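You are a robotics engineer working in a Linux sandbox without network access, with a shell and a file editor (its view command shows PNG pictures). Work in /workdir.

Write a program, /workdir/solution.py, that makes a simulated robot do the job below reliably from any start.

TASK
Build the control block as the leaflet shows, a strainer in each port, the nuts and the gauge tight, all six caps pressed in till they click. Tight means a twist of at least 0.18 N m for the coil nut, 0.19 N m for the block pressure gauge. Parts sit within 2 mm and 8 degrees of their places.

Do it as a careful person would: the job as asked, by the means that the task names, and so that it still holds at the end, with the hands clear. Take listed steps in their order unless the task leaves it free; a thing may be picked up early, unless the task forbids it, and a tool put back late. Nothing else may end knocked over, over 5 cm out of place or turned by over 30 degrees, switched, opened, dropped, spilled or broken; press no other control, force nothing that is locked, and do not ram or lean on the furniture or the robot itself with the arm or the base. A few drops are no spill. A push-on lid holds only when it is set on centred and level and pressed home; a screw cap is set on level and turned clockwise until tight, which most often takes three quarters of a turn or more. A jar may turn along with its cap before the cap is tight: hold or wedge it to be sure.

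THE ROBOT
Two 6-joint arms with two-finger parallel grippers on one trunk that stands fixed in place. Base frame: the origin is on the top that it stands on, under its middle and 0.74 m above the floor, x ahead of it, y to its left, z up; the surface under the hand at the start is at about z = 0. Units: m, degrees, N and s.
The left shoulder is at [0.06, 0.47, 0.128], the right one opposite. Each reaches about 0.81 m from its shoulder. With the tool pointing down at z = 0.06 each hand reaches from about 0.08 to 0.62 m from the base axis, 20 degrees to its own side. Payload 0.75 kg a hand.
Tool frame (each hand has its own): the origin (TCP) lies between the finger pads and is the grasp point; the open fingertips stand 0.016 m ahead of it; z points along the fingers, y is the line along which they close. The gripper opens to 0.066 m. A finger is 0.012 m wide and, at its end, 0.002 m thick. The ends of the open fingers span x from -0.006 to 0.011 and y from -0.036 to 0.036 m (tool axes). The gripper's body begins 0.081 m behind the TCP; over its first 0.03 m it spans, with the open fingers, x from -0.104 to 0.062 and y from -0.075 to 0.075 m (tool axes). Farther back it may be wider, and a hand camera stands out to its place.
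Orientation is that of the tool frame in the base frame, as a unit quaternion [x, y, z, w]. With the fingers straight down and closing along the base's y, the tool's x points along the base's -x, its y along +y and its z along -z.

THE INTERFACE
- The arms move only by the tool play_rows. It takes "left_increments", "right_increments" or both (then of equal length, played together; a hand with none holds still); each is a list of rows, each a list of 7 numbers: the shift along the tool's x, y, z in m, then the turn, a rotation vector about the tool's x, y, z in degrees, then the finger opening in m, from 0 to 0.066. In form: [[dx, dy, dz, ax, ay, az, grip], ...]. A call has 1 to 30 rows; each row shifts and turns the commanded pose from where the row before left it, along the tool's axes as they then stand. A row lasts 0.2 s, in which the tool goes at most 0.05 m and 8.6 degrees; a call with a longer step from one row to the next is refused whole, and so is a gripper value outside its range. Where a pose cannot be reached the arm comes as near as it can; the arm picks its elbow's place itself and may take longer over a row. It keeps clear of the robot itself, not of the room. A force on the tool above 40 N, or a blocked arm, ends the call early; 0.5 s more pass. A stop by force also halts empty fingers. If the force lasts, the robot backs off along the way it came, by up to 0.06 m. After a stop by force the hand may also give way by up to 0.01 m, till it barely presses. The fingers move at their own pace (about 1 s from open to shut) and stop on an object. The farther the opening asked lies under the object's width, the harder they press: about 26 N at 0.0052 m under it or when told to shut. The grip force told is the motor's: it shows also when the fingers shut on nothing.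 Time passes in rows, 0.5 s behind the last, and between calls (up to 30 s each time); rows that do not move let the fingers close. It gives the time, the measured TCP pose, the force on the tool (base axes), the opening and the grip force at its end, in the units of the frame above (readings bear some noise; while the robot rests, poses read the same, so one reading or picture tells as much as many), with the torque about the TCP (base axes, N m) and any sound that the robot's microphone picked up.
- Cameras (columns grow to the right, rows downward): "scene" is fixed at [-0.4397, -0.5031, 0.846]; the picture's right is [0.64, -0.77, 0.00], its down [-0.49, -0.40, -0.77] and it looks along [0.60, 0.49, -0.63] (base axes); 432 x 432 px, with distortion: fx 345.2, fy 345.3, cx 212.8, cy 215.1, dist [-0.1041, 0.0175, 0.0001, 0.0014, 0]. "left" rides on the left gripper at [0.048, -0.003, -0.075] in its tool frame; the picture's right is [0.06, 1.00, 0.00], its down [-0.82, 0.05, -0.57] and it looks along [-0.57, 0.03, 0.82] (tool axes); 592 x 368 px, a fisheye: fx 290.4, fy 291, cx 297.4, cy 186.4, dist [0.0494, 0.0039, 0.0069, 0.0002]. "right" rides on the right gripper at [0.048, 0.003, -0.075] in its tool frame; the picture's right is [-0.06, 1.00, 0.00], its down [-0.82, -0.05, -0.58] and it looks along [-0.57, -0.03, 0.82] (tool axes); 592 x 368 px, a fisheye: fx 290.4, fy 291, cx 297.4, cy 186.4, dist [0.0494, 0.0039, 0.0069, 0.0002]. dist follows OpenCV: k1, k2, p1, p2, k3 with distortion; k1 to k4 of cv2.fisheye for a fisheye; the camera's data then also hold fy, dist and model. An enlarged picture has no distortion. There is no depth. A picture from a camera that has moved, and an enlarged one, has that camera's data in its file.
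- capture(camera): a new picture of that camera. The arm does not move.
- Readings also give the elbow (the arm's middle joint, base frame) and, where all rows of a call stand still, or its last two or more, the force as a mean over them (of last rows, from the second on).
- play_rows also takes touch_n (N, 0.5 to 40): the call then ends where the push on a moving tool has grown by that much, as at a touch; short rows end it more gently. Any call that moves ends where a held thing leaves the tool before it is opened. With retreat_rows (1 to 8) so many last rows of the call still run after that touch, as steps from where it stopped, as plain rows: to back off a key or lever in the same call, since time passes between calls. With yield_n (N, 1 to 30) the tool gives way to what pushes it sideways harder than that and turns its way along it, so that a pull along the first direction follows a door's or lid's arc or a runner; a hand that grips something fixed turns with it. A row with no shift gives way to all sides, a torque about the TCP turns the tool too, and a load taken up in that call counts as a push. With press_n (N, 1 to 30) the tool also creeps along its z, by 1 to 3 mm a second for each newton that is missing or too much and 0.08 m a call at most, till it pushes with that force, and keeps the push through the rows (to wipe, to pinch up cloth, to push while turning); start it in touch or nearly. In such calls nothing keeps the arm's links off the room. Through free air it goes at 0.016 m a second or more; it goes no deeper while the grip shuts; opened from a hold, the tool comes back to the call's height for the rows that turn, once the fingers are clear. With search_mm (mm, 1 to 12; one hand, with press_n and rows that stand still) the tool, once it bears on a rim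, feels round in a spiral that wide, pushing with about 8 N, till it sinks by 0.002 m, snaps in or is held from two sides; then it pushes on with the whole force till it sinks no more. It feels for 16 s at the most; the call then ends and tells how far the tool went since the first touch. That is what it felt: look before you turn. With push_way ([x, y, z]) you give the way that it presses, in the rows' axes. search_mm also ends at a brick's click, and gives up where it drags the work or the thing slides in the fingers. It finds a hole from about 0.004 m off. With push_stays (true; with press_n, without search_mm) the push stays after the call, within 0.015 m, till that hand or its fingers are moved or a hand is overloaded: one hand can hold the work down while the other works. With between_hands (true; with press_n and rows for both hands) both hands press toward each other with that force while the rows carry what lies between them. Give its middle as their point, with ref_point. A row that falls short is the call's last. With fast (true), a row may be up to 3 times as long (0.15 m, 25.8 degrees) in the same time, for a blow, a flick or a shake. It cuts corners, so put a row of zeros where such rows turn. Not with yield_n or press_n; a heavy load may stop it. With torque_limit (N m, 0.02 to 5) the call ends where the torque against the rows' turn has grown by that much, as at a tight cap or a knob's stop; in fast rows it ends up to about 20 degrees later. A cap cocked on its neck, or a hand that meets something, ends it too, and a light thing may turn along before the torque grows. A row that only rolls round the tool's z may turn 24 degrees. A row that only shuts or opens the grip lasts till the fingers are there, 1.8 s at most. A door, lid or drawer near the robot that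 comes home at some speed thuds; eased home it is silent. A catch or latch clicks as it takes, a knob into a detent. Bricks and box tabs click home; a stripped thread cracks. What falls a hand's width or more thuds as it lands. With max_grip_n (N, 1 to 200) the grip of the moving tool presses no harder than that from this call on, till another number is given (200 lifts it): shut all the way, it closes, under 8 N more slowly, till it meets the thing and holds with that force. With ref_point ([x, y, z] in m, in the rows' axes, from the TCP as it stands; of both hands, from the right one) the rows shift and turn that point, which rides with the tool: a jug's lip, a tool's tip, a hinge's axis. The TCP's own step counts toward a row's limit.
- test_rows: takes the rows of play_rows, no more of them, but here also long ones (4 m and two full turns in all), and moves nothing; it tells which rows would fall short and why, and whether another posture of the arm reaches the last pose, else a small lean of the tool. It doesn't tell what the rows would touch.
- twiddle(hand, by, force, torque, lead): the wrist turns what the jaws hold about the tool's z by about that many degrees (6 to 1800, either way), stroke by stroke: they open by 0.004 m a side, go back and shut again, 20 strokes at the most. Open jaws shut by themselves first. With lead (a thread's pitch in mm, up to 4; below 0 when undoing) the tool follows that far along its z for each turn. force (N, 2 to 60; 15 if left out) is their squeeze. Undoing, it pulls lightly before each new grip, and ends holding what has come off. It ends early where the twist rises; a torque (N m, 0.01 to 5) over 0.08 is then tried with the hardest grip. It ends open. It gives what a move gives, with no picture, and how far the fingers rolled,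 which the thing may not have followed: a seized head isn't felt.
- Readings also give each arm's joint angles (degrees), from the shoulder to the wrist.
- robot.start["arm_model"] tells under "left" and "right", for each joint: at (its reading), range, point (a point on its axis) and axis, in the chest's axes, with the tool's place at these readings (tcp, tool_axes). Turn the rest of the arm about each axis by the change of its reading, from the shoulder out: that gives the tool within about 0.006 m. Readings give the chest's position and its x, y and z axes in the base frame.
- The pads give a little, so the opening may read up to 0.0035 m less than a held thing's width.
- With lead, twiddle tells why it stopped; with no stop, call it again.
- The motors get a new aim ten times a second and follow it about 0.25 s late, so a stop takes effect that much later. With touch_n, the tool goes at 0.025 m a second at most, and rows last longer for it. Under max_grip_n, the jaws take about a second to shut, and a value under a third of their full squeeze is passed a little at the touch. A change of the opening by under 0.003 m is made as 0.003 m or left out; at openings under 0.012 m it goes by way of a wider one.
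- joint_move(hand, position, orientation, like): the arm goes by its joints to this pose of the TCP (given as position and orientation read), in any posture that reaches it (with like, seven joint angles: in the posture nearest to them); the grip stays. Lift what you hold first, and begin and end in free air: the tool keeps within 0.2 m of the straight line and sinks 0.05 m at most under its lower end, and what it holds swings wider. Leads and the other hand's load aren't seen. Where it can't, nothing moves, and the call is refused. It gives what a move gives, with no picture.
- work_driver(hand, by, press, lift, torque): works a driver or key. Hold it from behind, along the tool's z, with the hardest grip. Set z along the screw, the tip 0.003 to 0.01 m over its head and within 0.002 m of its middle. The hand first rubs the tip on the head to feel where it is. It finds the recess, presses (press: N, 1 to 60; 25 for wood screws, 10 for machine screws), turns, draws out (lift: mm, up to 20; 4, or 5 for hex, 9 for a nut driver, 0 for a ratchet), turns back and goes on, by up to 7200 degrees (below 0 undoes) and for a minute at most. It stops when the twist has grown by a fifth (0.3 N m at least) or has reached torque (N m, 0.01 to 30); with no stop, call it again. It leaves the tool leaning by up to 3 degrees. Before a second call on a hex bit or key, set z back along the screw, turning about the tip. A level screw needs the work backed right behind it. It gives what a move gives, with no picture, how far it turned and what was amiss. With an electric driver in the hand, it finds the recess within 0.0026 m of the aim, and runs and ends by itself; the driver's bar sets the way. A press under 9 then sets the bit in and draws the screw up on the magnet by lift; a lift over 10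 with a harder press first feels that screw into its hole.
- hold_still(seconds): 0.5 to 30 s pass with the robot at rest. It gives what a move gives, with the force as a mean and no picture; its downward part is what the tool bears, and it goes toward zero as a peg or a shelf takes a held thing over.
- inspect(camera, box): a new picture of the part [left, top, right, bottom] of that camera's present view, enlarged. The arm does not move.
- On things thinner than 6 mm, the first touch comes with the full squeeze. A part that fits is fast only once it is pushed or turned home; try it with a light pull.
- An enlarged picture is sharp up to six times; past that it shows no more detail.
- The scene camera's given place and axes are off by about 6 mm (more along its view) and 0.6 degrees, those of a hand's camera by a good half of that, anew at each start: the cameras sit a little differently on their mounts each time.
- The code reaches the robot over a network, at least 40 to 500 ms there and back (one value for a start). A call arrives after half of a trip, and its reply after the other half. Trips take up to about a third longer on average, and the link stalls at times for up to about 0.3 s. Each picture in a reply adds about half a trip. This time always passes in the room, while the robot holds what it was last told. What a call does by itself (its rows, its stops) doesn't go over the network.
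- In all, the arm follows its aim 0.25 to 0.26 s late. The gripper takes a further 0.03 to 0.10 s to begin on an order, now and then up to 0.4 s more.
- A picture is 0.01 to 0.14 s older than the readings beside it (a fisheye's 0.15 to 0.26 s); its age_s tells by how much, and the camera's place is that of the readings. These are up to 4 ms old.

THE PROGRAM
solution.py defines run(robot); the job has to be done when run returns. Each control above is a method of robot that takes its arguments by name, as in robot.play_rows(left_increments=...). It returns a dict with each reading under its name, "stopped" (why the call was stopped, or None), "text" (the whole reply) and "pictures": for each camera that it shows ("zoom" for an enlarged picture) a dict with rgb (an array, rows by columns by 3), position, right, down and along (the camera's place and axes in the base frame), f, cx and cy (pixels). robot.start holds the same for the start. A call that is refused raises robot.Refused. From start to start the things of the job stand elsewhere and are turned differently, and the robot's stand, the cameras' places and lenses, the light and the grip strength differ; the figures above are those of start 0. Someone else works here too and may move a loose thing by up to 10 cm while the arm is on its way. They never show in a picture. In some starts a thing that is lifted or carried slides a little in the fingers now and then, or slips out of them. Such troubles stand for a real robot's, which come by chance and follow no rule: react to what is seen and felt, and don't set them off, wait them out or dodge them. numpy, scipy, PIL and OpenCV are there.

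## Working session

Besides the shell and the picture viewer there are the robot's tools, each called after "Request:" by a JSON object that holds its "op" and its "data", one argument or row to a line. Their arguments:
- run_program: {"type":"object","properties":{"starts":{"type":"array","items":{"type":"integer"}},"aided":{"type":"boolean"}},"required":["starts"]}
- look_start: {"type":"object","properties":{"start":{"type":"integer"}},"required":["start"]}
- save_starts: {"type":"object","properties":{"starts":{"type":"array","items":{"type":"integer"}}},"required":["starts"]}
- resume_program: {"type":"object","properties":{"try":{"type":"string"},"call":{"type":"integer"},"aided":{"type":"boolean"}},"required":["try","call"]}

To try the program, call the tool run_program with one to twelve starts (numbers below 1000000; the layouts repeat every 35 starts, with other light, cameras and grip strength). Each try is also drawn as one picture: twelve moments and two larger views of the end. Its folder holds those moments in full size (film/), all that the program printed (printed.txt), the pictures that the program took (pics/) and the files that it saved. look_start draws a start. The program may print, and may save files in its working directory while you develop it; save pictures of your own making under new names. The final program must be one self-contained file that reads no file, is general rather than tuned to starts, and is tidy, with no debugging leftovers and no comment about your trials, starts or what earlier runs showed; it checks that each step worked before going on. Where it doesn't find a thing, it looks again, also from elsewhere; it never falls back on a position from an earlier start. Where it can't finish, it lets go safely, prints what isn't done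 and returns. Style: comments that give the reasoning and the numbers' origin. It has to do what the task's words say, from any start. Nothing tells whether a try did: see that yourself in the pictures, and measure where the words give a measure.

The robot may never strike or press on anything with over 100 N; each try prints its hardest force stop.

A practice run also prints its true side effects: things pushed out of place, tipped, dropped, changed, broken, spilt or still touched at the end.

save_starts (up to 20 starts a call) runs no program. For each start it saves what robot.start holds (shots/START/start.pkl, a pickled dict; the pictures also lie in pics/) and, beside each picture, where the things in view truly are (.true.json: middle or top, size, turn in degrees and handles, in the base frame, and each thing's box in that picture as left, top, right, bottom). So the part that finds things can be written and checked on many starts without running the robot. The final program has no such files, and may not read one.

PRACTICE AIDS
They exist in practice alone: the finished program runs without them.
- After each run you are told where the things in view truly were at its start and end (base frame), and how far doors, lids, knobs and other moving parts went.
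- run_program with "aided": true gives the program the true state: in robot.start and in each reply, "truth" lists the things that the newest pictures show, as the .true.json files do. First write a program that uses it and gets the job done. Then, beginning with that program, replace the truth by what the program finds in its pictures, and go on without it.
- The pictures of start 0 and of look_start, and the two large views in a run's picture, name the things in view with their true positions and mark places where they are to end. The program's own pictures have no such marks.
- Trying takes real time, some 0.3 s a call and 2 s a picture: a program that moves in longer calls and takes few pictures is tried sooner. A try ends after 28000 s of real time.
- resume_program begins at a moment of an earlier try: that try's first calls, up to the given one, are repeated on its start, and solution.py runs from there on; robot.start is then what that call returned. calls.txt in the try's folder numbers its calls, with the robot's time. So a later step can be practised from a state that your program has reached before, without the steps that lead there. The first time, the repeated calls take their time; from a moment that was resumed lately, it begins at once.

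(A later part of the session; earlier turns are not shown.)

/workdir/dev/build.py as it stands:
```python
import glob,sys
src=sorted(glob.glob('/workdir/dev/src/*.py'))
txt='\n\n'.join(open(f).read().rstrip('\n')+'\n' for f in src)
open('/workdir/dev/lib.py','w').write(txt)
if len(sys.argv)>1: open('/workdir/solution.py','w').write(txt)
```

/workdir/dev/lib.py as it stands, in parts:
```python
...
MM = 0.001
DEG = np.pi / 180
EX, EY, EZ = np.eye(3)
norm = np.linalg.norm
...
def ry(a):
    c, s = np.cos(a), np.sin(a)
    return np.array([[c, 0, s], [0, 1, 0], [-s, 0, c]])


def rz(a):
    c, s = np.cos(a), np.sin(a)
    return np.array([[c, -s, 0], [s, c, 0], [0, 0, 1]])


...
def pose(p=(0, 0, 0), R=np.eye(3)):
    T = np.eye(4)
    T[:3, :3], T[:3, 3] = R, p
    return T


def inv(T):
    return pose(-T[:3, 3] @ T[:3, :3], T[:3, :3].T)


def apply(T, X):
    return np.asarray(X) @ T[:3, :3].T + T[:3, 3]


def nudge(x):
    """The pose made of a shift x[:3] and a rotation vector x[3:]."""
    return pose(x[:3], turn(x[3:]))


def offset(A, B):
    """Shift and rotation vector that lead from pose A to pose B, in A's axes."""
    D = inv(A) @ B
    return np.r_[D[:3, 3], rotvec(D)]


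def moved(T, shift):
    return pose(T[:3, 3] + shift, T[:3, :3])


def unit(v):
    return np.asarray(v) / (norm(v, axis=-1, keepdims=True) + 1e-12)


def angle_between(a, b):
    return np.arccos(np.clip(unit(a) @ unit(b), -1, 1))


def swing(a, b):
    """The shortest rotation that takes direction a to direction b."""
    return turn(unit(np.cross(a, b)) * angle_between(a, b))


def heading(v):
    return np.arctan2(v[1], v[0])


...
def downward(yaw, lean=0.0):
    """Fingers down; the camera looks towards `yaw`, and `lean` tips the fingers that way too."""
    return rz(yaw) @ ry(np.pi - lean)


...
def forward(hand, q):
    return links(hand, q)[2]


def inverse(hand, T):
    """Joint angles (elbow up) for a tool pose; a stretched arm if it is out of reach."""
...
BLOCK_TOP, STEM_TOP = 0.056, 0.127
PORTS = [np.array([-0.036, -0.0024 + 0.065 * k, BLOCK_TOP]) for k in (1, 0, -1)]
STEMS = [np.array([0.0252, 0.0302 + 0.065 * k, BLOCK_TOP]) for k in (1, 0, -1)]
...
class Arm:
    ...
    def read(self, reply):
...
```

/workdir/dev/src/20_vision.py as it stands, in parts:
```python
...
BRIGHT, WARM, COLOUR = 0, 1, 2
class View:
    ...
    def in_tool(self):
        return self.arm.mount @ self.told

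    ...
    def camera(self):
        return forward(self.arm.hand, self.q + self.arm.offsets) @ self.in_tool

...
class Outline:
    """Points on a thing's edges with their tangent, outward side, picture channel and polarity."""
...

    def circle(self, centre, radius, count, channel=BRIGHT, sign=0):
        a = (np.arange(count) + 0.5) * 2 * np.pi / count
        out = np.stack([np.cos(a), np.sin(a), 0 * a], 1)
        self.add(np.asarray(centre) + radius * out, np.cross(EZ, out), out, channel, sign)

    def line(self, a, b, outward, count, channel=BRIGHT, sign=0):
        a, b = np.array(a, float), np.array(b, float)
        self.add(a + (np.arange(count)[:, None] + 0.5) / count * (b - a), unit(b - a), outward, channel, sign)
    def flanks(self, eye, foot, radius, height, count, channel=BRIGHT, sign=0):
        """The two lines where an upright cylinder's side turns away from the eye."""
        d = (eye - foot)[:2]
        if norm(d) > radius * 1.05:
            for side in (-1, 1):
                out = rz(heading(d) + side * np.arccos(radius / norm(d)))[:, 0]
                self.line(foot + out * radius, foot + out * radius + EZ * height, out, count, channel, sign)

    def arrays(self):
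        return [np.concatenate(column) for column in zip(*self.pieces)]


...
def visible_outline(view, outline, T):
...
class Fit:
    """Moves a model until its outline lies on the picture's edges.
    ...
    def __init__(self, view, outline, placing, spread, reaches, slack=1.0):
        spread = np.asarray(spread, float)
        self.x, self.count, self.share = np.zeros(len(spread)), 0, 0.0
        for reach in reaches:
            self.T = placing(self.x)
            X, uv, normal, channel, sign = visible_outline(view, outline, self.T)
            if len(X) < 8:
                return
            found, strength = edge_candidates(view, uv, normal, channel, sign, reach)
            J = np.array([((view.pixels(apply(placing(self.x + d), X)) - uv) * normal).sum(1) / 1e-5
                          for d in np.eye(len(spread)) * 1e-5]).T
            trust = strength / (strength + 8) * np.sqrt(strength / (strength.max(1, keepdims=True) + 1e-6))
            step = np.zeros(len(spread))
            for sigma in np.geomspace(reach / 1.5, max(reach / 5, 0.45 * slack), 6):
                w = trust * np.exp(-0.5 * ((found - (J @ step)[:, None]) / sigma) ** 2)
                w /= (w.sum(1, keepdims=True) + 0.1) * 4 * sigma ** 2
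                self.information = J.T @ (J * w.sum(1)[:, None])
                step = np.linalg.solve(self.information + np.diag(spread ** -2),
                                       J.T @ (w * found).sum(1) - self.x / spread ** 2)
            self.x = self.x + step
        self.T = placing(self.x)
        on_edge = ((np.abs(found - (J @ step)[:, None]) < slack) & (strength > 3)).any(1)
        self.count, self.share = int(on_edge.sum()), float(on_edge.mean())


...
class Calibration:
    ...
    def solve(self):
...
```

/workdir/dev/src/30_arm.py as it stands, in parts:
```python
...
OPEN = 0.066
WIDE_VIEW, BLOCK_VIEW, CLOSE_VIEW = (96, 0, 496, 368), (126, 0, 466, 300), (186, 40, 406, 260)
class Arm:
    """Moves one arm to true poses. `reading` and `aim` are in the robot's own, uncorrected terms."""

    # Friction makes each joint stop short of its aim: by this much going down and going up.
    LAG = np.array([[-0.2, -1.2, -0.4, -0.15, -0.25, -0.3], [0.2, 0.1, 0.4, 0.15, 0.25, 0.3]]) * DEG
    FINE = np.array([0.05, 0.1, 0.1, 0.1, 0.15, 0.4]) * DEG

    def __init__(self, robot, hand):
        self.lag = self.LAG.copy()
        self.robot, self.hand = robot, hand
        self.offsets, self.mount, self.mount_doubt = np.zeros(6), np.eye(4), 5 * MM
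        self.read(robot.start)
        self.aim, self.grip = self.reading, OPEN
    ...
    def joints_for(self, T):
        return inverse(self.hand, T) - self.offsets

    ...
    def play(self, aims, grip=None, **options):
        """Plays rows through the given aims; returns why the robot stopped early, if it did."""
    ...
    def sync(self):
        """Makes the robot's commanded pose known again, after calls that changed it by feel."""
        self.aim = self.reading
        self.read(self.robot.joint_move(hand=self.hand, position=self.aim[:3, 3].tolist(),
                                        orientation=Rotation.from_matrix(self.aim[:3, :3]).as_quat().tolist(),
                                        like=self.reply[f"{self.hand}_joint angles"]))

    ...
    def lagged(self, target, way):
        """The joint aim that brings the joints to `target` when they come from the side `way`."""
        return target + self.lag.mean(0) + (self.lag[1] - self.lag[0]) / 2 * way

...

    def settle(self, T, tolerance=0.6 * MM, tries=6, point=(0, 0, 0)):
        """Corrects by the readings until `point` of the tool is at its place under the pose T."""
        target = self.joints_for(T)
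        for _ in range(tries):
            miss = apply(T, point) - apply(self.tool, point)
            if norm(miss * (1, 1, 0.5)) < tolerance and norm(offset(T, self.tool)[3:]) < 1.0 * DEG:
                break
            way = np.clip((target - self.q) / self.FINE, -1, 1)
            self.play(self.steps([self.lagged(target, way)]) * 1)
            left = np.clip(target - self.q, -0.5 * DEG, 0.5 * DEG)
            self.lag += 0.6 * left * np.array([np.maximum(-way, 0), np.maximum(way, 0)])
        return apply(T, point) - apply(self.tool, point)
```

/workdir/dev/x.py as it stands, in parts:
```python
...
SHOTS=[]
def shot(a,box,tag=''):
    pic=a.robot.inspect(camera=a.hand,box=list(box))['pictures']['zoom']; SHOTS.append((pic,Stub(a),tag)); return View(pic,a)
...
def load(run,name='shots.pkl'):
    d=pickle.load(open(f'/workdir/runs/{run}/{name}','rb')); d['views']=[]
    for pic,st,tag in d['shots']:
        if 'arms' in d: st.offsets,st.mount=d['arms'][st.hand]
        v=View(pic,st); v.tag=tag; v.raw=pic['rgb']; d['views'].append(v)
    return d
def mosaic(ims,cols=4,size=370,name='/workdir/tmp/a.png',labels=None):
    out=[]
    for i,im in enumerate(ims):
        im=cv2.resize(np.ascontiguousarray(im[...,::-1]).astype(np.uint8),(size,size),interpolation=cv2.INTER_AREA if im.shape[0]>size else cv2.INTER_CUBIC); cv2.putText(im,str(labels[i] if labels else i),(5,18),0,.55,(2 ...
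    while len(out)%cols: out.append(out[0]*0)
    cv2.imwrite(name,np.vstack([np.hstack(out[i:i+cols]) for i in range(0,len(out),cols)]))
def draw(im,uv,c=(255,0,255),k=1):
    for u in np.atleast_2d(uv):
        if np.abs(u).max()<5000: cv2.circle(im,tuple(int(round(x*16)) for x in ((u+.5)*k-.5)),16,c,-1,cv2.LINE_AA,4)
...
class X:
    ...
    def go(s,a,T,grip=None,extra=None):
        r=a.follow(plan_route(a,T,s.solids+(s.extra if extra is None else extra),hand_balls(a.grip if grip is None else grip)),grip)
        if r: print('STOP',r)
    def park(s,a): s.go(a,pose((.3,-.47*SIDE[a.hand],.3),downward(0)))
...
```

View /workdir/tmp/a.png

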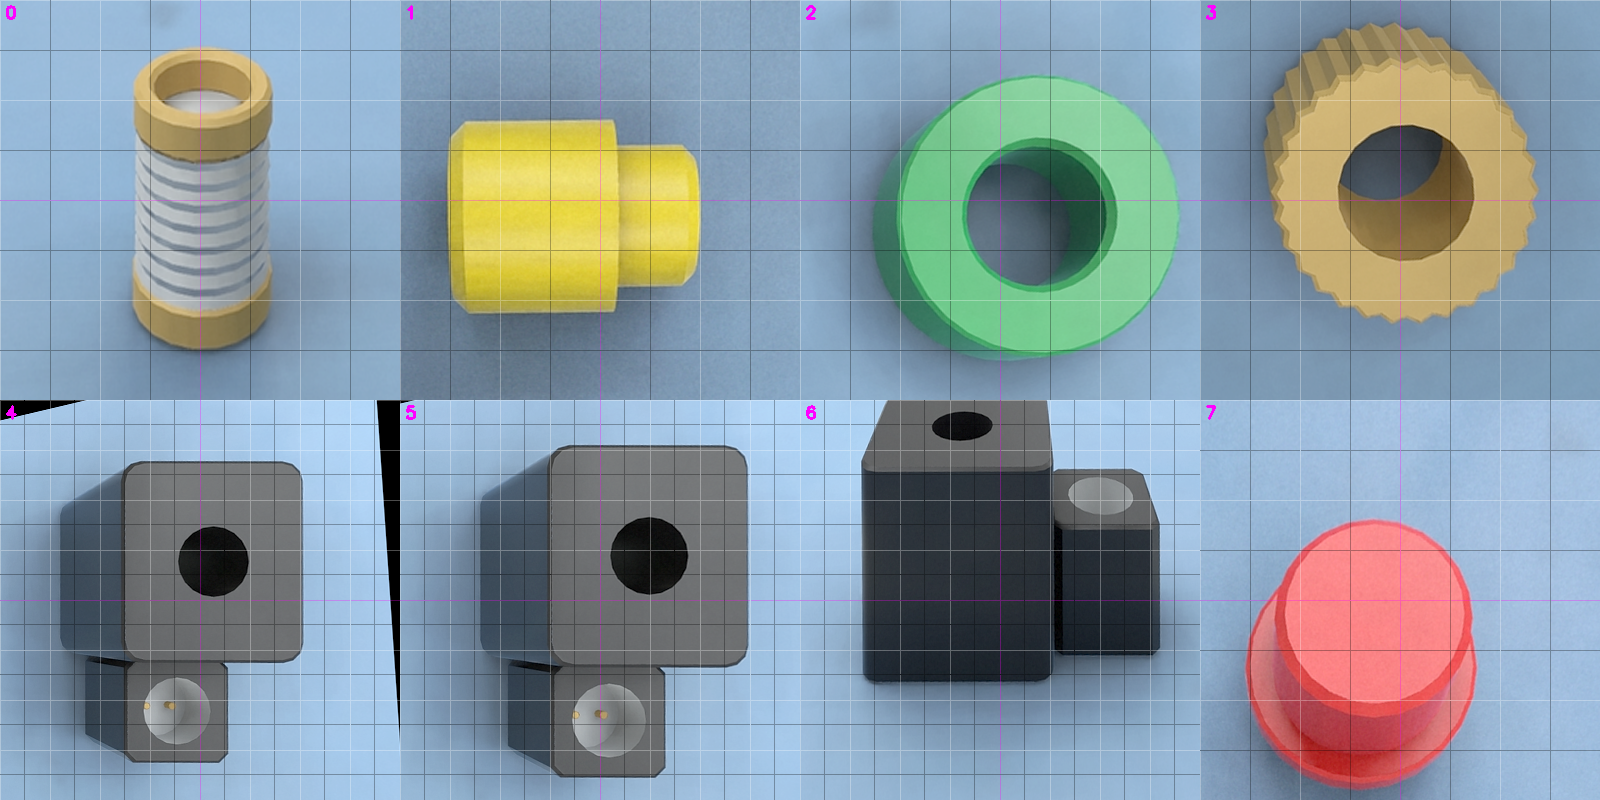

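```bash
cd /workdir; cat > dev/src/25_parts.py <<'E'
# ---------------------------------------------------------------- the parts
# Sizes (mm) were measured in close hand-camera pictures. A part's frame has its origin in the
# middle of its foot and z along its axis, the way up in which it is fitted.

RAY_STEPS = np.r_[0.5, 1, 1.7, 2.5, np.arange(3.5, 14, 1.5), np.arange(15, 66, 3)] * MM


class Shape:
    def outline(self, eye):
        """The edges seen from `eye`; those against the background use the part's colour."""
        X, along, outward, channel, sign = self.edges(eye).arrays()
        ray = unit(eye - X)
        seen = ~self.inside(X[:, None] + RAY_STEPS[:, None] * ray[:, None]).any(1)
        X, along, outward, channel, sign, ray = (a[seen] for a in (X, along, outward, channel, sign, ray))
        aside = unit(np.cross(ray, along))
        aside *= np.sign((aside * outward).sum(1))[:, None] * 0.25 * MM
        rim = ~self.inside((X + aside)[:, None] - RAY_STEPS[:, None] * ray[:, None]).any(1) & (channel == BRIGHT)
        rim &= sign == 0
        return X, along, outward, np.where(rim, COLOUR, channel), np.where(rim, 1, sign)


class Turned(Shape):
    """A round part, given by its (radius, height) profile and the (radius, height, polarity) of other circles."""

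    def __init__(self, profile, circles=()):
        self.profile = np.array(profile) * MM
        self.circles = [(r * MM, z * MM, sign) for r, z, sign in circles]
        self.radius, self.height = self.profile.max(0)
        r, z = self.profile.T
        self.levels = z + np.arange(len(z)) * 1e-7
        ring = np.array([rz(a)[:, 0] for a in np.arange(24) * 15 * DEG])
        self.lumps = [np.r_[ring * r[i] + EZ * z[i], ring * r[i + 1] + EZ * z[i + 1]]
                      for i in range(len(z) - 1) if z[i + 1] > z[i]]
        self.low, self.high = np.array([-self.radius, -self.radius, 0]), np.array([self.radius, self.radius, self.height])

    def inside(self, X):
        radius = np.interp(X[..., 2], self.levels, self.profile[:, 0])
        return (norm(X[..., :2], axis=-1) < radius - 1e-4) & (np.abs(X[..., 2] - self.height / 2) < self.height / 2 - 5e-5)

    def edges(self, eye):
        edges = Outline()
        chain = np.r_[[(0, 0)], self.profile, [(0, self.height)]]
        steps = unit(np.diff(chain, axis=0))
        for (r, z), before, after in zip(self.profile, steps, steps[1:]):
            if before[0] * after[1] > before[1] * after[0]:  # hollow corners show no clear edge
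                edges.circle((0, 0, z), r, 36, slope=heading((before + after)[::-1] * [1, -1]))
        for (r0, z0), (r1, z1) in zip(self.profile, self.profile[1:]):
            if r0 == r1 and z1 - z0 > 3 * MM:
                edges.flanks(eye, EZ * z0, r0, z1 - z0, int((z1 - z0) / (1.5 * MM)))
        for r, z, sign in self.circles:
            edges.circle((0, 0, z), r, 30, BRIGHT, sign)
        return edges


class CoilShape(Shape):
    """The coil: a body round the bore and a terminal block on its -x side."""
    # middle x, half length, half width, corner radius, bottom, top
    BLOCKS = np.array([(0, 20, 18, 4, 0, 44), (-32, 11, 11, 2.5, 4, 30)]) * MM
    SOCKET = np.array([-32, 0, 30]) * MM
    BEVEL = 0.7 * MM

    def __init__(self):
        self.radius, self.height = 0.018, 0.044
        self.lumps = [np.array([(x + a * (length - c), b * (width - d), z) for a in (-1, 1) for b in (-1, 1)
                                for c, d in ((0, r / 2), (r / 2, 0)) for z in (z0, z1)])
                      for x, length, width, r, z0, z1 in self.BLOCKS]
        self.low, self.high = np.array([-0.043, -0.018, 0]), np.array([0.020, 0.018, 0.044])

    def inside(self, X):
        found = False
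        for x, length, width, r, z0, z1 in self.BLOCKS:
            d = norm(np.maximum(np.abs(X[..., :2] - (x, 0)) - (length - r, width - r), 0), axis=-1) - r
            e = np.abs(X[..., 2] - (z0 + z1) / 2) - (z1 - z0) / 2
            found = found | ((d < -1e-4) & (e < -1e-4) & (d + e < -self.BEVEL - 1e-4))
        return found

    def edges(self, eye):
        edges = Outline()
        for x, length, width, r, z0, z1 in self.BLOCKS:
            for out, along, half, span in ((EX, EY, length, width), (EY, EX, width, length)):
                for side, (z, up), (a, b) in itertools.product((-1, 1), ((z0, -1), (z1, 1)), ((1, 0), (0, 1))):
                    middle = EX * x + side * out * (half - a * self.BEVEL) + EZ * (z - up * b * self.BEVEL)
                    edges.line(middle - along * (span - r), middle + along * (span - r),
                               side * out * (1 + b) + EZ * up * (1 + a), int(span / (2 * MM)))
            for a, b in itertools.product((-1, 1), (-1, 1)):
                edges.flanks(eye, np.array([x + a * (length - r), b * (width - r), z0 + MM]), r, z1 - z0 - 2 * MM, 10)
        for z in (0, self.height):
            edges.circle((0, 0, z), 0.007, 30, BRIGHT, -1)
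        edges.circle(self.SOCKET, 0.0072, 30, BRIGHT, 1)
        return edges


SHAPES = {
    "strainer": Turned([(6.2, 0), (6.9, 0.7), (6.9, 21.3), (6.2, 22)], [(5, 22, 0), (5, 0, 0)]),
    "port cap": Turned([(5.5, 0), (7, 1.5), (7, 8), (13, 8), (13, 10), (10, 10), (10, 23), (9, 24)]),
    "gauge": Turned([(5.5, 0), (6.3, 0.8), (6.3, 14), (8, 14), (8, 26), (24, 26), (24, 48), (23, 49)]),
    "spacer": Turned([(13.4, 0), (14, 0.6), (14, 8.4), (13.4, 9)], [(7.7, 9, 0), (7.7, 0, 0)]),
    "coil": CoilShape(),
    "nut": Turned([(12.5, 0), (13.1, 0.6), (13.1, 13.4), (12.5, 14)], [(6.8, 14, 0), (6.8, 0, 0)]),
    "terminal cap": Turned([(5.5, 0), (7, 1.5), (7, 8), (9.5, 8), (9.5, 22.5), (8, 24)]),
}
# Weights of red, green and blue that set each part off from the blue table and the grey block.
TINTS = {"strainer": (1, 0, -1), "port cap": (1, -1, 0), "gauge": (1, 0, -1), "spacer": (-0.7, 1.4, -0.7),
         "coil": (-0.33, -0.33, -0.33), "nut": (1, 0, -1), "terminal cap": (0.4, 0.4, -0.8)}


def fit_part(view, kind, placing, spread, reaches):
    view.channels[..., COLOUR] = view.rgb @ np.float32(TINTS[kind])
    return Fit(view, SHAPES[kind].outline, placing, spread, reaches, slack=1.5)
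E
python3 - <<'E'
s=open('dev/src/20_vision.py').read()
s=s.replace('''    def circle(self, centre, radius, count, channel=BRIGHT, sign=0):''','''    def circle(self, centre, radius, count, channel=BRIGHT, sign=0, slope=0.0):''')
s=s.replace('''np.cross(EZ, out), out, channel, sign)

    def line''','''np.cross(EZ, out),
                 out * np.cos(slope) + EZ * np.sin(slope), channel, sign)

    def line''')
open('dev/src/20_vision.py','w').write(s)
E
python3 dev/build.py; cat >> dev/x.py <<'E'
def overlay(v,outline,T,pad=1.25,size=400,crop=True):
    X,uv,n,ch,sg=visible_outline(v,outline,T)
    if len(uv)==0 or not crop: c=np.array([296,296.]); h=296
    else: c=(uv.min(0)+uv.max(0))/2; h=(uv.max(0)-uv.min(0)).max()/2*pad
    k=size/2/h; M=np.array([[k,0,size/2-k*c[0]],[0,k,size/2-k*c[1]]]); im=cv2.warpAffine(v.raw,M,(size,size),flags=cv2.INTER_CUBIC)
    im=(255*(im/255.)**.8).astype(np.uint8)
    for u,cc in zip(uv,ch): draw(im,M@np.r_[u,1],(255,0,255) if cc==COLOUR else (0,255,255) )
    return im
E
cat > dev/t3.py <<'E'
import sys; sys.path.insert(0,'/workdir/dev')
from x import *
d=load('012_start2'); V=[v for v in d['views'] if v.tag!='c']
def coil(c,yaw): R=rz((yaw+90)*DEG); return pose(np.array([*c,0])+R[:,0]*.0115,R)
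Y=pose((.225,-.119,.0095),rz(1*DEG)@ry(-np.pi/2))@pose((0,0,-.012))
J=[(0,'spacer',pose((.27,.535,0))),(1,'coil',coil((.433,.523),19)),(2,'coil',coil((.433,.523),19)),(4,'coil',coil((.433,.523),19)),(6,'coil',coil((.252,.368),60)),(7,'nut',pose((.127,.279,0))),
 (9,'strainer',pose((.138,.073,0))),(10,'terminal cap',Y),(12,'port cap',pose((.113,-.241,0))),(13,'gauge',pose((.202,-.188,0))),(14,'gauge',pose((.202,-.188,0))),(15,'gauge',pose((.202,-.188,0)))]
ims=[]
for i,k,T in J:
    v=V[i]; C=inv(v.camera); t0=time.time()
    pl=lambda x:C@pose(T[:3,3]+x[:3],rz(x[3])@T[:3,:3])
    f=fit_part(v,k,pl,[.005,.005,.002,.05],(50,30,16,8,4,3)); print(i,k,f.count,'%.2f'%f.share,f.x*[1e3,1e3,1e3,57],'%.2fs'%(time.time()-t0)); ims.append(overlay(v,SHAPES[k].outline,f.T))
mosaic(ims,4,400)
E
python3 dev/t3.py
```

```text
0 spacer 102 0.80 [ 3.3  -1.77  1.6  -0.  ] 0.02s
1 coil 160 0.69 [ 2.86 -3.29  2.18 -0.36] 0.05s
2 coil 131 0.53 [ 2.28 -2.01  1.63 -0.33] 0.04s
4 coil 136 0.58 [ 1.34 -3.43  1.65 -1.67] 0.05s
6 coil 131 0.58 [ 2.54 -1.92  1.69 -0.68] 0.04s
7 nut 87 0.64 [ 0.36  1.25  1.31 -0.  ] 0.02s
9 strainer 100 0.68 [-0.56  0.73  0.47  0.  ] 0.02s
10 terminal cap 98 0.81 [-2.72 -1.79  0.22 -0.28] 0.02s
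12 port cap 111 0.85 [-2.45 -1.1  -0.62 -0.  ] 0.02s
13 gauge 92 0.79 [-0.42 -4.03  4.8  -0.  ] 0.02s
14 gauge 119 0.78 [-1.46 -6.05  2.75  0.  ] 0.02s
15 gauge 121 0.76 [-3.05 -2.26  3.57  0.  ] 0.02s
```

View /workdir/tmp/a.png

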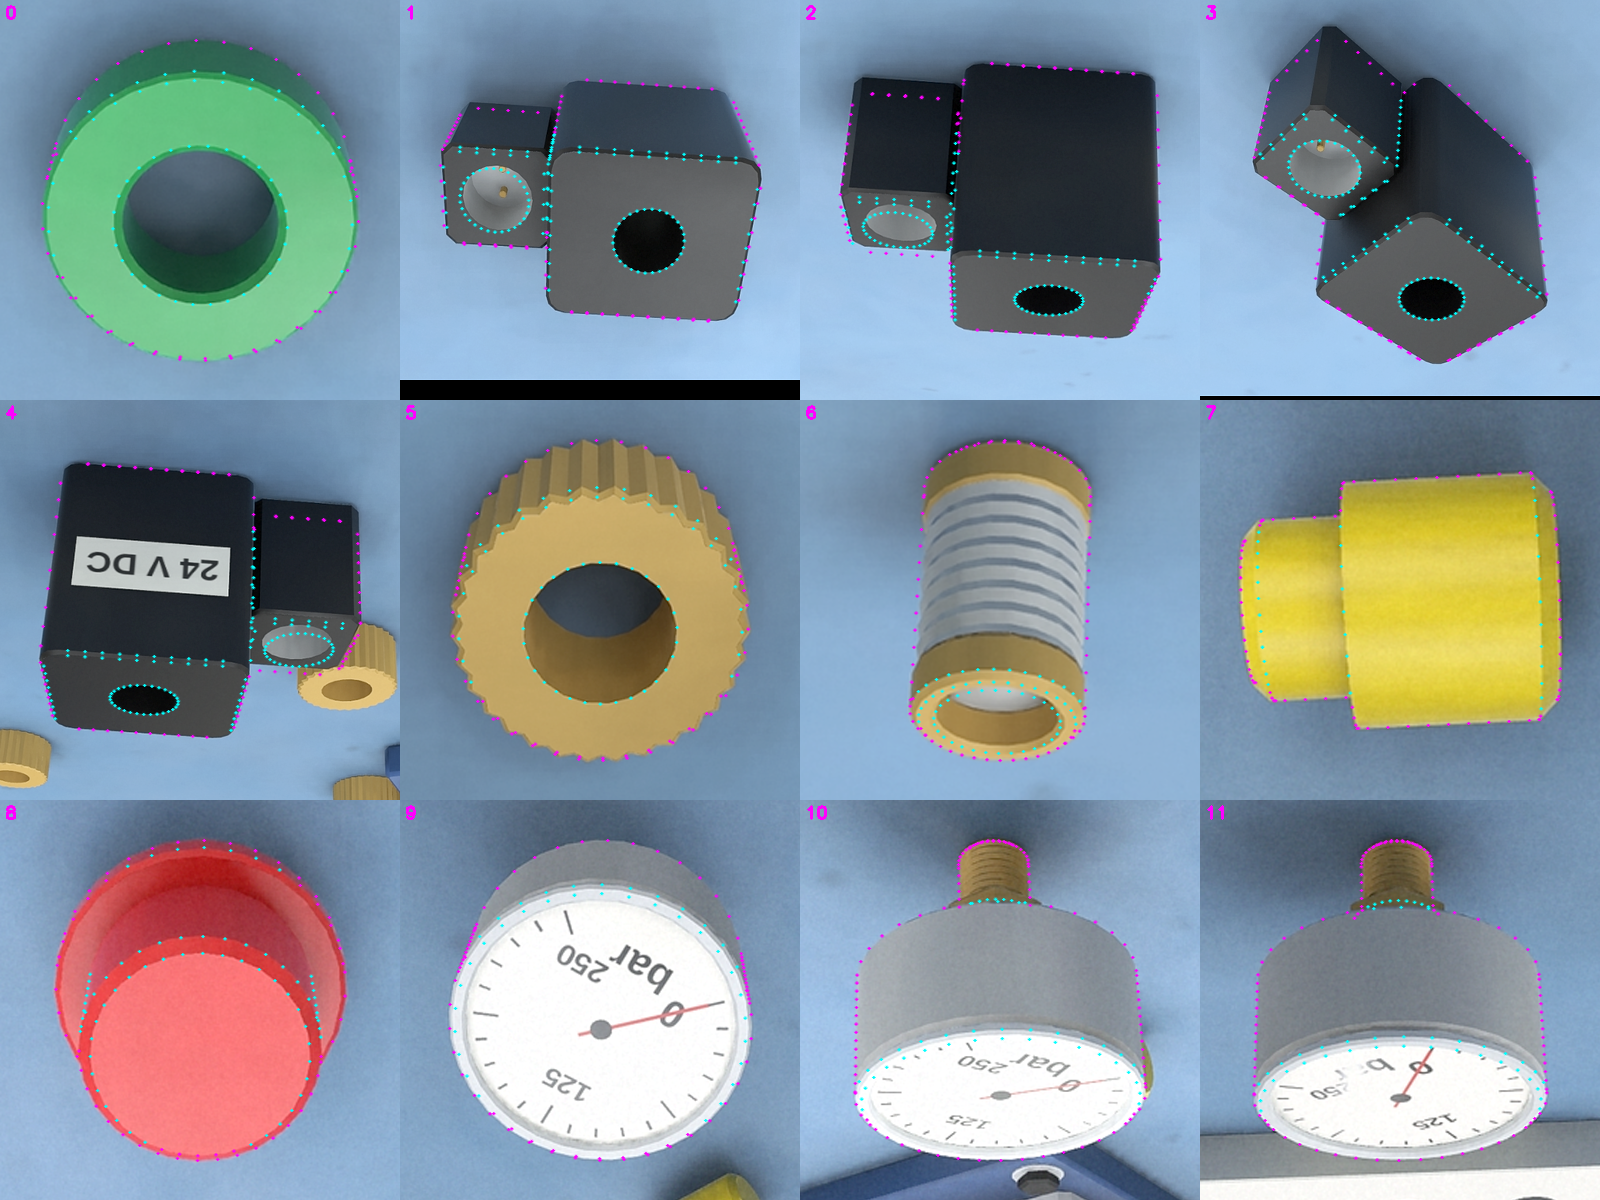

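```bash
cd /workdir; cat > dev/t4.py <<'E'
import sys; sys.path.insert(0,'/workdir/dev')
from x import *
d=load('012_start2'); V=[v for v in d['views'] if v.tag!='c']
def coil(c,yaw): R=rz((yaw+90)*DEG); return pose(np.array([*c,0])+R[:,0]*.0115,R)
Y=pose((.225,-.119,.0095),rz(1*DEG)@ry(-np.pi/2))@pose((0,0,-.012)); G=pose((.201,-.192,0)); C1=coil((.433,.523),19); C2=coil((.252,.368),60)
def mkcoil(p):
    CoilShape.BLOCKS=np.array([(0,20,18,p[0],0,44),(-p[1],43-p[1],p[2],p[3],0,p[4])])*MM; CoilShape.SOCKET=np.array([-p[5],0,p[4]])*MM; CoilShape.BEVEL=p[6]*MM; CoilShape.BORE=p[7]*MM; CoilShape.SR=p[8]*MM; return CoilShape()
J={'coil':([(1,C1),(2,C1),(3,C1),(4,C1),(5,C2),(6,C2)],[4,32,11,2.5,28,32,.7,7,7.2],mkcoil),
 'spacer':([(0,pose((.27,.535,0)))],[.6,7.7],lambda p:Turned([(14-p[0],0),(14,p[0]),(14,9-p[0]),(14-p[0],9)],[(p[1],9,0),(p[1],0,0)])),
 'nut':([(7,pose((.127,.279,0)))],[.6,6.8,13.1],lambda p:Turned([(p[2]-p[0],0),(p[2],p[0]),(p[2],14-p[0]),(p[2]-p[0],14)],[(p[1],14,0),(p[1],0,0)])),
 'strainer':([(8,pose((.138,.073,0))),(9,pose((.138,.073,0)))],[.7,6.9,5],lambda p:Turned([(p[1]-p[0],0),(p[1],p[0]),(p[1],22-p[0]),(p[1]-p[0],22)],[(p[2],22,0),(p[2],0,0)])),
 'terminal cap':([(10,Y),(11,Y)],[1.5,7,8,1.5,9.5],lambda p:Turned([(p[1]-p[0],0),(p[1],p[0]),(p[1],p[2]),(p[4],p[2]),(p[4],24-p[3]),(p[4]-p[3],24)])),
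 'port cap':([(12,pose((.113,-.241,0)))],[8,10,10,1],lambda p:Turned([(5.5,0),(7,1.5),(7,p[0]),(13,p[0]),(13,p[1]),(p[2],p[1]),(p[2],24-p[3]),(p[2]-p[3],24)])),
 'gauge':([(13,G),(14,G),(15,G)],[6.4,14,28,25,52,1],lambda p:Turned([(p[0]-.8,0),(p[0],.8),(p[0],p[1]),(8,p[1]),(8,p[2]),(p[3],p[2]),(p[3],p[4]-p[5]),(p[3]-p[5],p[4])]))}
for k,(views,p,mk) in J.items():
    p=np.array(p,float); Ts=[T for _,T in views]
    def ev(p,re,keep=False):
        SHAPES[k]=mk(p); s=0; out=[]
        for n,(i,T0) in enumerate(views):
            v=V[i]; C=inv(v.camera); T=Ts[n]
            f=fit_part(v,k,lambda x:C@pose(T[:3,3]+x[:3],rz(x[3])@T[:3,:3]),[.005,.005,.0002 if k in('gauge',) else .002,.05],re); s+=f.score
            if keep: Ts[n]=v.camera@f.T; out.append(((Ts[n][:3,3]-T0[:3,3])*1000).round(1))
        if keep: print(k,p,'%.2f'%(s/len(views)),*out)
        return s
    best=ev(p,(50,30,16,8,4,3),True)
    for st in (1.,.5,.5,.2,.2,.1):
        for j in range(len(p)):
            for sg in (1,-1):
                q=p.copy(); q[j]+=sg*st
                if q[j]<.2: continue
                s=ev(q,(6,4,3))
                if s>best+.003: best,p=s,q; break
    ev(p,(6,4,3),True)
E
python3 - <<'E'
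s=open('dev/src/20_vision.py').read()
s=s.replace('''        on_edge = ((np.abs(found - (J @ step)[:, None]) < slack) & (strength > 3)).any(1)
        self.count, self.share = int(on_edge.sum()), float(on_edge.mean())
''','''        gap = np.where(strength > 3, np.abs(found - (J @ step)[:, None]), 99).min(1) / slack
        self.count, self.share = int((gap < 1).sum()), float((gap < 1).mean())
        self.score = float(np.exp(-gap ** 2).mean())
''').replace("self.x, self.count, self.share = np.zeros(len(spread)), 0, 0.0","self.x, self.count, self.share, self.score = np.zeros(len(spread)), 0, 0.0, 0.0")
open('dev/src/20_vision.py','w').write(s)
s=open('dev/src/25_parts.py').read()
s=s.replace("edges.circle((0, 0, z), 0.007, 30, BRIGHT, -1)","edges.circle((0, 0, z), self.BORE, 30, BRIGHT, -1)").replace("self.SOCKET, 0.0072,","self.SOCKET, self.SR,")
open('dev/src/25_parts.py','w').write(s)
E
python3 dev/build.py; python3 dev/t4.py
```

```text
coil [ 4.  32.  11.   2.5 28.  32.   0.7  7.   7.2] 0.62 [ 3.  -3.2  2. ] [ 2.2 -2.   1.7] [ 3.7 -2.6  2.7] [ 1.6 -2.7  1.1] [-0.5  0.3  0.4] [ 2.6 -1.8  1.8]
coil [ 4.7 30.5 11.6  2.5 28.  31.5  0.6  6.9  7.3] 0.82 [ 2.9 -3.3  2.2] [ 2.4 -1.9  1.6] [ 3.7 -2.7  2.7] [ 1.7 -2.6  1. ] [-0.3  0.5  0.3] [ 2.6 -2.   1.7]
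spacer [0.6 7.7] 0.71 [ 3.3 -1.8  1.6]
spacer [0.4 7.7] 0.83 [ 3.5 -1.7  1.3]
nut [ 0.6  6.8 13.1] 0.56 [0.4 1.3 1.3]
nut [ 0.6  7.  13.8] 0.64 [ 1.3 -0.7 -3.4]
strainer [0.7 6.9 5. ] 0.66 [-1.2 -0.5  0.7] [-0.6  0.7  0.5]
strainer [0.5 6.9 4.2] 0.79 [-1.2 -0.6 -0.2] [-0.1 -0.5 -0.4]
terminal cap [1.5 7.  8.  1.5 9.5] 0.74 [-2.7 -1.8  0.2] [-2.5 -1.8  0.7]
terminal cap [1.2 7.  8.  1.4 9.5] 0.87 [-2.7 -1.7 -0.3] [-3.  -1.7  0.3]
port cap [ 8. 10. 10.  1.] 0.78 [-2.5 -1.1 -0.6]
port cap [ 8.1 10.5 10.   1. ] 0.81 [-2.5 -1.1 -0.6]
gauge [ 6.4 14.  28.  25.  52.   1. ] 0.41 [ 2.   0.8 -0.1] [ 1.2  0.9 -0.3] [ 2.9  1.4 -0.4]
gauge [ 6.3 15.7 27.1 24.5 51.6  2. ] 0.75 [ 1.6  1.2 -0.2] [ 1.5  0.9 -0.4] [ 2.6  1.4 -0.2]
```

```bash
cd /workdir; python3 - <<'E'
s=open('dev/src/25_parts.py').read()
s=s.replace("[(0, 20, 18, 4, 0, 44), (-32, 11, 11, 2.5, 4, 30)]","[(0, 20, 18, 4.5, 0, 44), (-31, 12, 11.5, 2.5, 0, 28)]").replace("[-32, 0, 30]","[-31.5, 0, 28]").replace("BEVEL = 0.7","BEVEL = 0.6").replace("self.BORE","0.0069").replace("self.SR","0.0073")
a=s.index('SHAPES = {'); b=s.index('# Weights of red')
s=s[:a]+'''SHAPES = {
    "strainer": Turned([(6.3, 0), (6.9, 0.6), (6.9, 21.4), (6.3, 22)], [(4.9, 22, 0), (4.9, 0, 0)]),
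    "port cap": Turned([(5.8, 0), (7, 1.2), (7, 8), (13, 8), (13, 10.5), (10, 10.5), (10, 23), (9, 24)]),
    "gauge": Turned([(5.5, 0), (6.3, 0.8), (6.3, 15.7), (8, 15.7), (8, 27.1), (24.5, 27.1), (24.5, 49.6), (22.5, 51.6)]),
    "spacer": Turned([(13.6, 0), (14, 0.4), (14, 8.6), (13.6, 9)], [(7.7, 9, 0), (7.7, 0, 0)]),
    "coil": CoilShape(),
    "nut": Turned([(12.6, 0), (13.2, 0.6), (13.2, 13.4), (12.6, 14)], [(6.8, 14, 0), (6.8, 0, 0)]),
    "terminal cap": Turned([(5.8, 0), (7, 1.2), (7, 8), (9.5, 8), (9.5, 22.6), (8.1, 24)]),
}
'''+s[b:]
open('dev/src/25_parts.py','w').write(s)
s=open('dev/src/30_arm.py').read()
a=s.index('    def settle(')
s=s[:a]+'''    def glide(self, T, step=0.012):
        """Moves the tool along a straight line to T, learning how far each joint stops short."""
        start, target = self.tool, self.joints_for(T)
        count = int(np.ceil(norm(T[:3, 3] - start[:3, 3]) / step + 1e-9))
        way = np.clip((target - self.q) / self.FINE, -1, 1)
        line = [self.joints_for(start @ nudge(offset(start, T) * k / count)) for k in range(1, count + 1)]
        aims = self.steps([self.lagged(q, way) for q in line], step * 1.01)
        stopped = self.play(aims + aims[-1:])
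        if not stopped:
            self.learn(np.where(np.abs(way) == 1, way, 0), target)
        return stopped

    def learn(self, way, target):
        short = np.clip(target - self.q, -0.6 * DEG, 0.6 * DEG)
        self.lag += 0.8 * short * np.array([way < 0, way > 0])
        self.lag = np.clip(self.lag, self.LAG - 1.5 * DEG, self.LAG + 1.5 * DEG)
        crossed = np.maximum(self.lag[0] - self.lag[1], 0) / 2
        self.lag += [-crossed, crossed]

    def settle(self, T, tolerance=0.6 * MM, rise=1.5 * MM, point=(0, 0, 0), tries=8):
        """Corrects by the readings until the tool's `point` is where the pose T would put it.

        The wrist joints jump by some 0.4 degrees when they break loose, so they only serve the
        orientation, and the three smoother joints of the arm make up the position.
        """
        for _ in range(tries):
            now = self.tool
            miss, twist = apply(T, point) - apply(now, point), offset(now, T)[3:]
            if norm(miss[:2]) < tolerance and abs(miss[2]) < rise and norm(twist) < 1.2 * DEG:
                break
            if norm(twist) >= 1.2 * DEG or norm(miss) > 0.012:
                step = self.joints_for(T) - self.q
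            else:
                J = np.array([apply(forward(self.hand, self.q + self.offsets + d), point) - apply(now, point)
                              for d in np.eye(6)[:3] * 1e-4]).T / 1e-4
                weight = np.array([1, 1, min(1, tolerance / rise)])
                step = np.zeros(6)
                for joints in ([0], [2], [1], [0, 2], [0, 1], [1, 2], [0, 1, 2]):
                    A = J[:, joints] * weight[:, None]
                    step[:] = 0
                    step[joints] = np.linalg.solve(A.T @ A + 1e-4 * np.eye(len(joints)), A.T @ (miss * weight))
                    if norm((miss - J @ step[:3]) * weight) < 0.5 * tolerance:
                        break
            way, target = np.sign(step), self.q + step
            held = inverse(self.hand, self.aim)
            self.play(self.steps([np.where(way == 0, held, self.lagged(target, way))]) * 2)
            self.learn(way, target)
        return apply(T, point) - apply(self.tool, point)

    def feel(self, rows=None, way=None, **options):
        """A call in which the robot steers by force; `way` is the push in the base frame."""
        if way is not None:
            options["push_way"] = (way @ self.aim[:3, :3]).tolist()
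        rows = [[0, 0, 0, 0, 0, 0, self.grip]] * 2 if rows is None else rows
        self.read(self.robot.play_rows(**{f"{self.hand}_increments": rows}, **options))
        self.aim = self.reading
        return self.reply
'''
s=s.replace("LAG = np.array([[-0.2, -1.2, -0.4, -0.15, -0.25, -0.3], [0.2, 0.1, 0.4, 0.15, 0.25, 0.3]]) * DEG","LAG = np.array([[-0.3, -1.6, -0.7, -0.1, -0.15, -0.3], [0.3, -0.2, 0.0, 0.1, 0.15, 0.3]]) * DEG")
open('dev/src/30_arm.py','w').write(s)
E
python3 dev/build.py; cat >> dev/x.py <<'E'
def extra(r):
    keep=[l for l in r['text'].split('\n') if not l.startswith(('left_','right_','chest','time_s','left joints','right joints'))]
    return ' | '.join(keep)[:400]
TIP={'strainer':.014,'port cap':.013,'gauge':.037,'spacer':.002,'coil':.026,'nut':.003,'terminal cap':.013}
def inhand(a,kind,H,box=CLOSE_VIEW,tag=''):
    v=shot(a,box,'h '+kind+tag); C=inv(v.in_tool)
    f=fit_part(v,kind,lambda x:C@nudge(x)@H,[.002,.001,.002,.015,.04,.02 if kind=='coil' else .02],(24,14,8,4,3)); H2=v.in_tool@f.T; SHOTS[-1]=(*SHOTS[-1][:2],('h',kind,f.T))
    print('  inhand %d %.2f'%(f.count,f.share),f.x*[1e3,1e3,1e3,57,57,57],'w %.1f'%(a.width*1e3)); return H2,v
def xpick(x,a,kind,T,yaw,**grip):
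    w=min(OPEN,2*SHAPES[kind].radius+.018)
    G=lambda T:pose(T[:3,3]+EZ*(TIP[kind]+.016),downward(yaw if kind!='coil' else heading(T[:,0])+yaw))
    x.go(a,moved(G(T),EZ*.045),w); v=shot(a,CLOSE_VIEW); C=inv(v.camera)
    f=fit_part(v,kind,lambda x:C@pose(T[:3,3]+x[:3],rz(x[3])@T[:3,:3]),[.005,.005,.0015,.05],(50,30,16,8,4,3)); T=v.camera@f.T; SHOTS[-1]=(*SHOTS[-1][:2],('t',kind,f.T))
    print(kind,'seen %d %.2f'%(f.count,f.share),f.x*[1e3,1e3,1e3,57]); n=x.robot_calls()
    a.glide(moved(G(T),EZ*.018)); m=a.settle(moved(G(T),EZ*.018),.001,.003); a.glide(moved(G(T),EZ*.001)); m1=(G(T)-a.tool)[:3,3]; m2=a.settle(G(T),.001,.0012); print('  down',m*1e3,m1*1e3,m2*1e3,'calls',x.robot_calls()-n)
    H=inv(a.tool)@T; a.play([a.aim],0,**grip); print('  shut w %.1f F %.1f'%(a.width*1e3,a.reply[a.hand+'_gripper_force']),extra(a.reply)); a.glide(moved(a.tool,EZ*.04))
    return inhand(a,kind,H)[0]
def xhover(x,a,kind,H,S,yaw,gap=.005):
    """S: part pose at the mouth"""
    def tool(H):
        if kind=='coil': return S@inv(H)
        R=downward(yaw); R=swing(R@H[:3,2],EZ)@R; return pose(S[:3,3]-R@H[:3,3],R)
    x.go(a,moved(tool(H),EZ*.03),extra=[]); H,v=inhand(a,kind,H,BLOCK_VIEW if 0 else CLOSE_VIEW)
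    n=x.robot_calls(); T=moved(tool(H),EZ*gap); a.glide(T); m0=apply(T,H[:3,3])-apply(a.tool,H[:3,3]); m=a.settle(T,.0005,.002,H[:3,3]); print('  hover',m0*1e3,m*1e3,'tilt %.1f'%(angle_between((a.tool@H)[:3,2],EZ)/DEG),'calls',x.robot_calls()-n)
    return H
def where(a,H,S,tag):
    P=a.tool@H; print('  %s at'%tag,(P[:3,3]-S[:3,3])*1e3,'tilt %.1f t %.1f'%(angle_between(P[:3,2],EZ)/DEG,a.reply['time_s']),'F',a.force.round(0),'w %.1f'%(a.width*1e3),extra(a.reply))
def xleave(x,a,kind,up=.04):
    a.play([a.aim],min(OPEN,2*SHAPES[kind].radius+.008)); a.glide(moved(a.tool,EZ*up)); a.sync(); shot(a,CLOSE_VIEW,'left '+kind)
X.robot_calls=lambda s:len(open('calls.txt').readlines()) if os.path.exists('calls.txt') else COUNT[0]
COUNT=[0]
_read=Arm.read
def _r(self,reply): COUNT[0]+=1; _read(self,reply)
Arm.read=_r
def show(run,sel=None,cols=5,size=320):
    d=load(run); ims=[]; lab=[]
    for i,v in enumerate(d['views']):
        if v.tag=='c' or (sel is not None and i not in sel): continue
        if isinstance(v.tag,tuple): ims.append(overlay(v,SHAPES[v.tag[1]].outline,v.tag[2],1.6)); lab.append('%d %s %s'%(i,*v.tag[:2]))
        else: ims.append(v.raw); lab.append('%d %s'%(i,v.tag))
    mosaic(ims,cols,size,labels=lab)
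E
cat > solution.py <<'E'
import sys; sys.path.insert(0,'/workdir/dev')
from x import *
@guarded
def run(x):
    L,R=x.arms; truth=json.load(open('/workdir/shots/2/pics/000_scene.true.json'))['things']; B=x.cal.block
    x.extra=[]
    a=L
    H=xpick(x,a,'strainer',pose((.138,.073,0)),-40*DEG); S=B@pose(PORTS[0]); H=xhover(x,a,'strainer',H,S,-40*DEG)
    a.feel(way=-EZ,press_n=8,search_mm=3); where(a,H,S,'search'); inhand(a,'strainer',H); xleave(x,a,'strainer')
    H=xpick(x,a,'spacer',pose((.216,.096,0)),-40*DEG); S=B@pose((*STEMS[0][:2],STEM_TOP)); H=xhover(x,a,'spacer',H,S,0)
    a.feel(way=-EZ,press_n=8,search_mm=3); where(a,H,S,'search'); inhand(a,'spacer',H); xleave(x,a,'spacer',.09)
    Rc=rz(-62*DEG); H=xpick(x,a,'coil',pose(np.array([.352,.28,0])+Rc[:,0]*.0115,Rc),0); H=xhover(x,a,'coil',H,S,0)
    a.feel(way=-EZ,press_n=8,search_mm=3); where(a,H,S,'search'); inhand(a,'coil',H); xleave(x,a,'coil',.06)
    H=xpick(x,a,'nut',pose((.238,.189,0)),-40*DEG); H=xhover(x,a,'nut',H,S,-45*DEG)
    a.feel(way=-EZ,press_n=8,search_mm=3); where(a,H,S,'search'); inhand(a,'nut',H)
    for i in range(2):
        a.read(x.robot.twiddle(hand='left',by=720,force=15,torque=.25,lead=1.5)); a.aim=a.reading; a.grip=min(OPEN,a.width); where(a,H,S,'twiddle'); shot(a,CLOSE_VIEW,'tw')
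    xleave(x,a,'nut'); x.park(a)
E
```

```text
(no output)
```

Request:
{"op": "run_program", "data": {
  "starts": [2],
  "aided": true
}}

```text
start 2: the program ran to its end; ended at 186 s after 104 calls; force stops 5, the hardest at 51 N; side effects: none; picture: runs/013_start2/film.png
truly, at the start (base frame, m): coil spacer middle [0.081, 0.049, 0.005], turned 117.0 degrees; valve coil middle [0.352, 0.28, 0.022], turned -152.0 degrees; port strainer middle [0.413, 0.119, 0.011], turned -99.0 degrees; coil spacer middle [0.216, 0.096, 0.005], turned 148.0 degrees; valve coil middle [0.252, 0.368, 0.022], turned 60.0 degrees; port strainer middle [0.138, 0.073, 0.011], turned 159.0 degrees; coil spacer middle [0.27, 0.535, 0.005], turned 59.0 degrees; valve coil middle [0.433, 0.523, 0.022], turned 19.0 degrees; port strainer middle [0.447, -0.064, 0.011], turned -7.0 degrees; coil nut middle [0.238, 0.189, 0.007], turned -116.0 degrees; terminal cap middle [0.422, 0.059, 0.01], turned -38.0 degrees; block port cap middle [0.401, -0.089, 0.012], turned -136.0 degrees; coil nut middle [0.264, 0.305, 0.007], turned 172.0 degrees; terminal cap middle [0.225, -0.119, 0.01], turned 1.0 degrees; block port cap middle [0.113, -0.241, 0.012], turned -104.0 degrees; coil nut middle [0.127, 0.279, 0.007], turned 157.0 degrees
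truly, at the end (base frame, m): coil spacer middle [0.081, 0.049, 0.005], turned 117.0 degrees; valve coil middle [0.334, 0.165, 0.096], turned -90.0 degrees; port strainer middle [0.413, 0.119, 0.011], turned -99.0 degrees; coil spacer middle [0.345, 0.165, 0.07], turned -171.0 degrees; valve coil middle [0.252, 0.368, 0.022], turned 60.0 degrees; port strainer middle [0.284, 0.132, 0.036], turned 154.0 degrees; coil spacer middle [0.27, 0.535, 0.005], turned 59.0 degrees; valve coil middle [0.433, 0.523, 0.022], turned 19.0 degrees; port strainer middle [0.447, -0.064, 0.011], turned -7.0 degrees; coil nut middle [0.242, 0.179, 0.007], turned -99.0 degrees; terminal cap middle [0.422, 0.059, 0.01], turned -38.0 degrees; block port cap middle [0.401, -0.089, 0.012], turned -136.0 degrees; coil nut middle [0.264, 0.305, 0.007], turned 172.0 degrees; terminal cap middle [0.225, -0.119, 0.01], turned 1.0 degrees; block port cap middle [0.113, -0.241, 0.012], turned -104.0 degrees; coil nut middle [0.127, 0.279, 0.007], turned 157.0 degrees
h: [-0.0009, 0.0016, -0.0154] | stopped in row 2 (left hand): it sank and bears again, or is held from two sides; the commanded pose is now the measured one
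  inhand 38 0.54 [-0.33  0.02 -0.23  0.1   0.35  0.  ] w 12.3
spacer seen 122 0.95 [-0.81 -0.6  -1.05  0.  ]
  down [ 0.74 -0.13  1.68] [ 0.74  1.01 -1.99] [-0.07 -0.38  0.54] calls 6
  shut w 26.6 F 32.5 
  inhand 70 0.82 [-0.43 -0.2  -1.19 -0.04 -0.22 -0.  ] w 26.6
  inhand 80 0.93 [-0.18  0.95  0.45 -0.07  0.15 -0.02] w 26.6
  hover [ 0.41 -0.58  0.22] [-0.22 -0.42  0.83] tilt 0.2 calls 4
  search at [  0.92   0.99 -62.76] tilt 2.1 t 78.9 F [ 1. -1.  8.] w 26.6 the left tool went since the first touch: [0.0, 0.0002, 0.0]
  inhand 48 0.56 [-0.03 -0.08 -0.76 -0.    0.96  0.  ] w 26.6
coil seen 157 0.87 [ 0.16 -2.56  0.52  0.18]
  down [ 0.53 -0.51  1.15] [ 0.39 -0.18 -1.02] [ 0.39 -0.18 -1.02] calls 2
  shut w 35.7 F 33.4 
  inhand 149 0.93 [-0.1  -0.42 -0.8  -0.21 -0.29  0.4 ] w 35.7
  inhand 142 0.89 [ 0.35  0.97  0.38 -0.06 -0.07 -0.13] w 35.7
  hover [ 0.42 -0.81  1.59] [0.14 0.03 0.17] tilt 0.2 calls 9
  search at [  0.43   0.64 -53.65] tilt 0.3 t 123.2 F [ 2. -1.  6.] w 35.7 the left tool went since the first touch: [-0.0028, 0.0023, -0.0541] | stopped in row 2 (left hand): it sank and bears again, or is held from two sides; the commanded pose is now the measured one
  inhand 118 0.74 [-0.31 -0.41 -0.18  0.05 -0.14 -0.02] w 35.7
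nut seen 111 0.83 [-1.75  1.15  0.98 -0.  ]
  down [-0.62 -0.34 -0.22] [ 3.71 -1.01 -6.05] [ 4.98 -0.34 -4.97] calls 10
  shut w 0.0 F 25.6 stops so far: 5, the hardest at 51 N
  inhand 3 0.27 [-0.41 -0.55 -0.12  0.13 -0.12  0.07] w 0.0
  inhand 0 0.00 [0. 0. 0. 0. 0. 0.] w 0.0
  hover [-4.46  6.75  4.32] [0.05 0.02 0.51] tilt 0.1 calls 8
  search at [ -7.79   8.4  -16.81] tilt 1.0 t 173.0 F [ 0.  1. 10.] w 0.0 the left tool went since the first touch: [-0.0075, 0.0082, -0.01] | stops so far: 5, the hardest at 51 N | stopped in row 2 (left hand): it sank and bears again, or is held from two sides; the commanded pose is now the measured one
  inhand 0 0.00 [0. 0. 0. 0. 0. 0.] w 0.0
  twiddle at [ -7.79   8.4  -16.61] tilt 1.0 t 175.5 F [-4.  5. -2.] w 0.0 stops so far: 5, the hardest at 51 N | fingers rolled: 0.0 | strokes: 0 | stopped: the jaws are shut, and hold nothing
  twiddle at [ -7.58   8.35 -16.52] tilt 0.9 t 178.0 F [-4.  4. -1.] w 0.0 stops so far: 5, the hardest at 51 N | fingers rolled: 0.0 | strokes: 0 | stopped: the jaws are shut, and hold nothing
real 203
```

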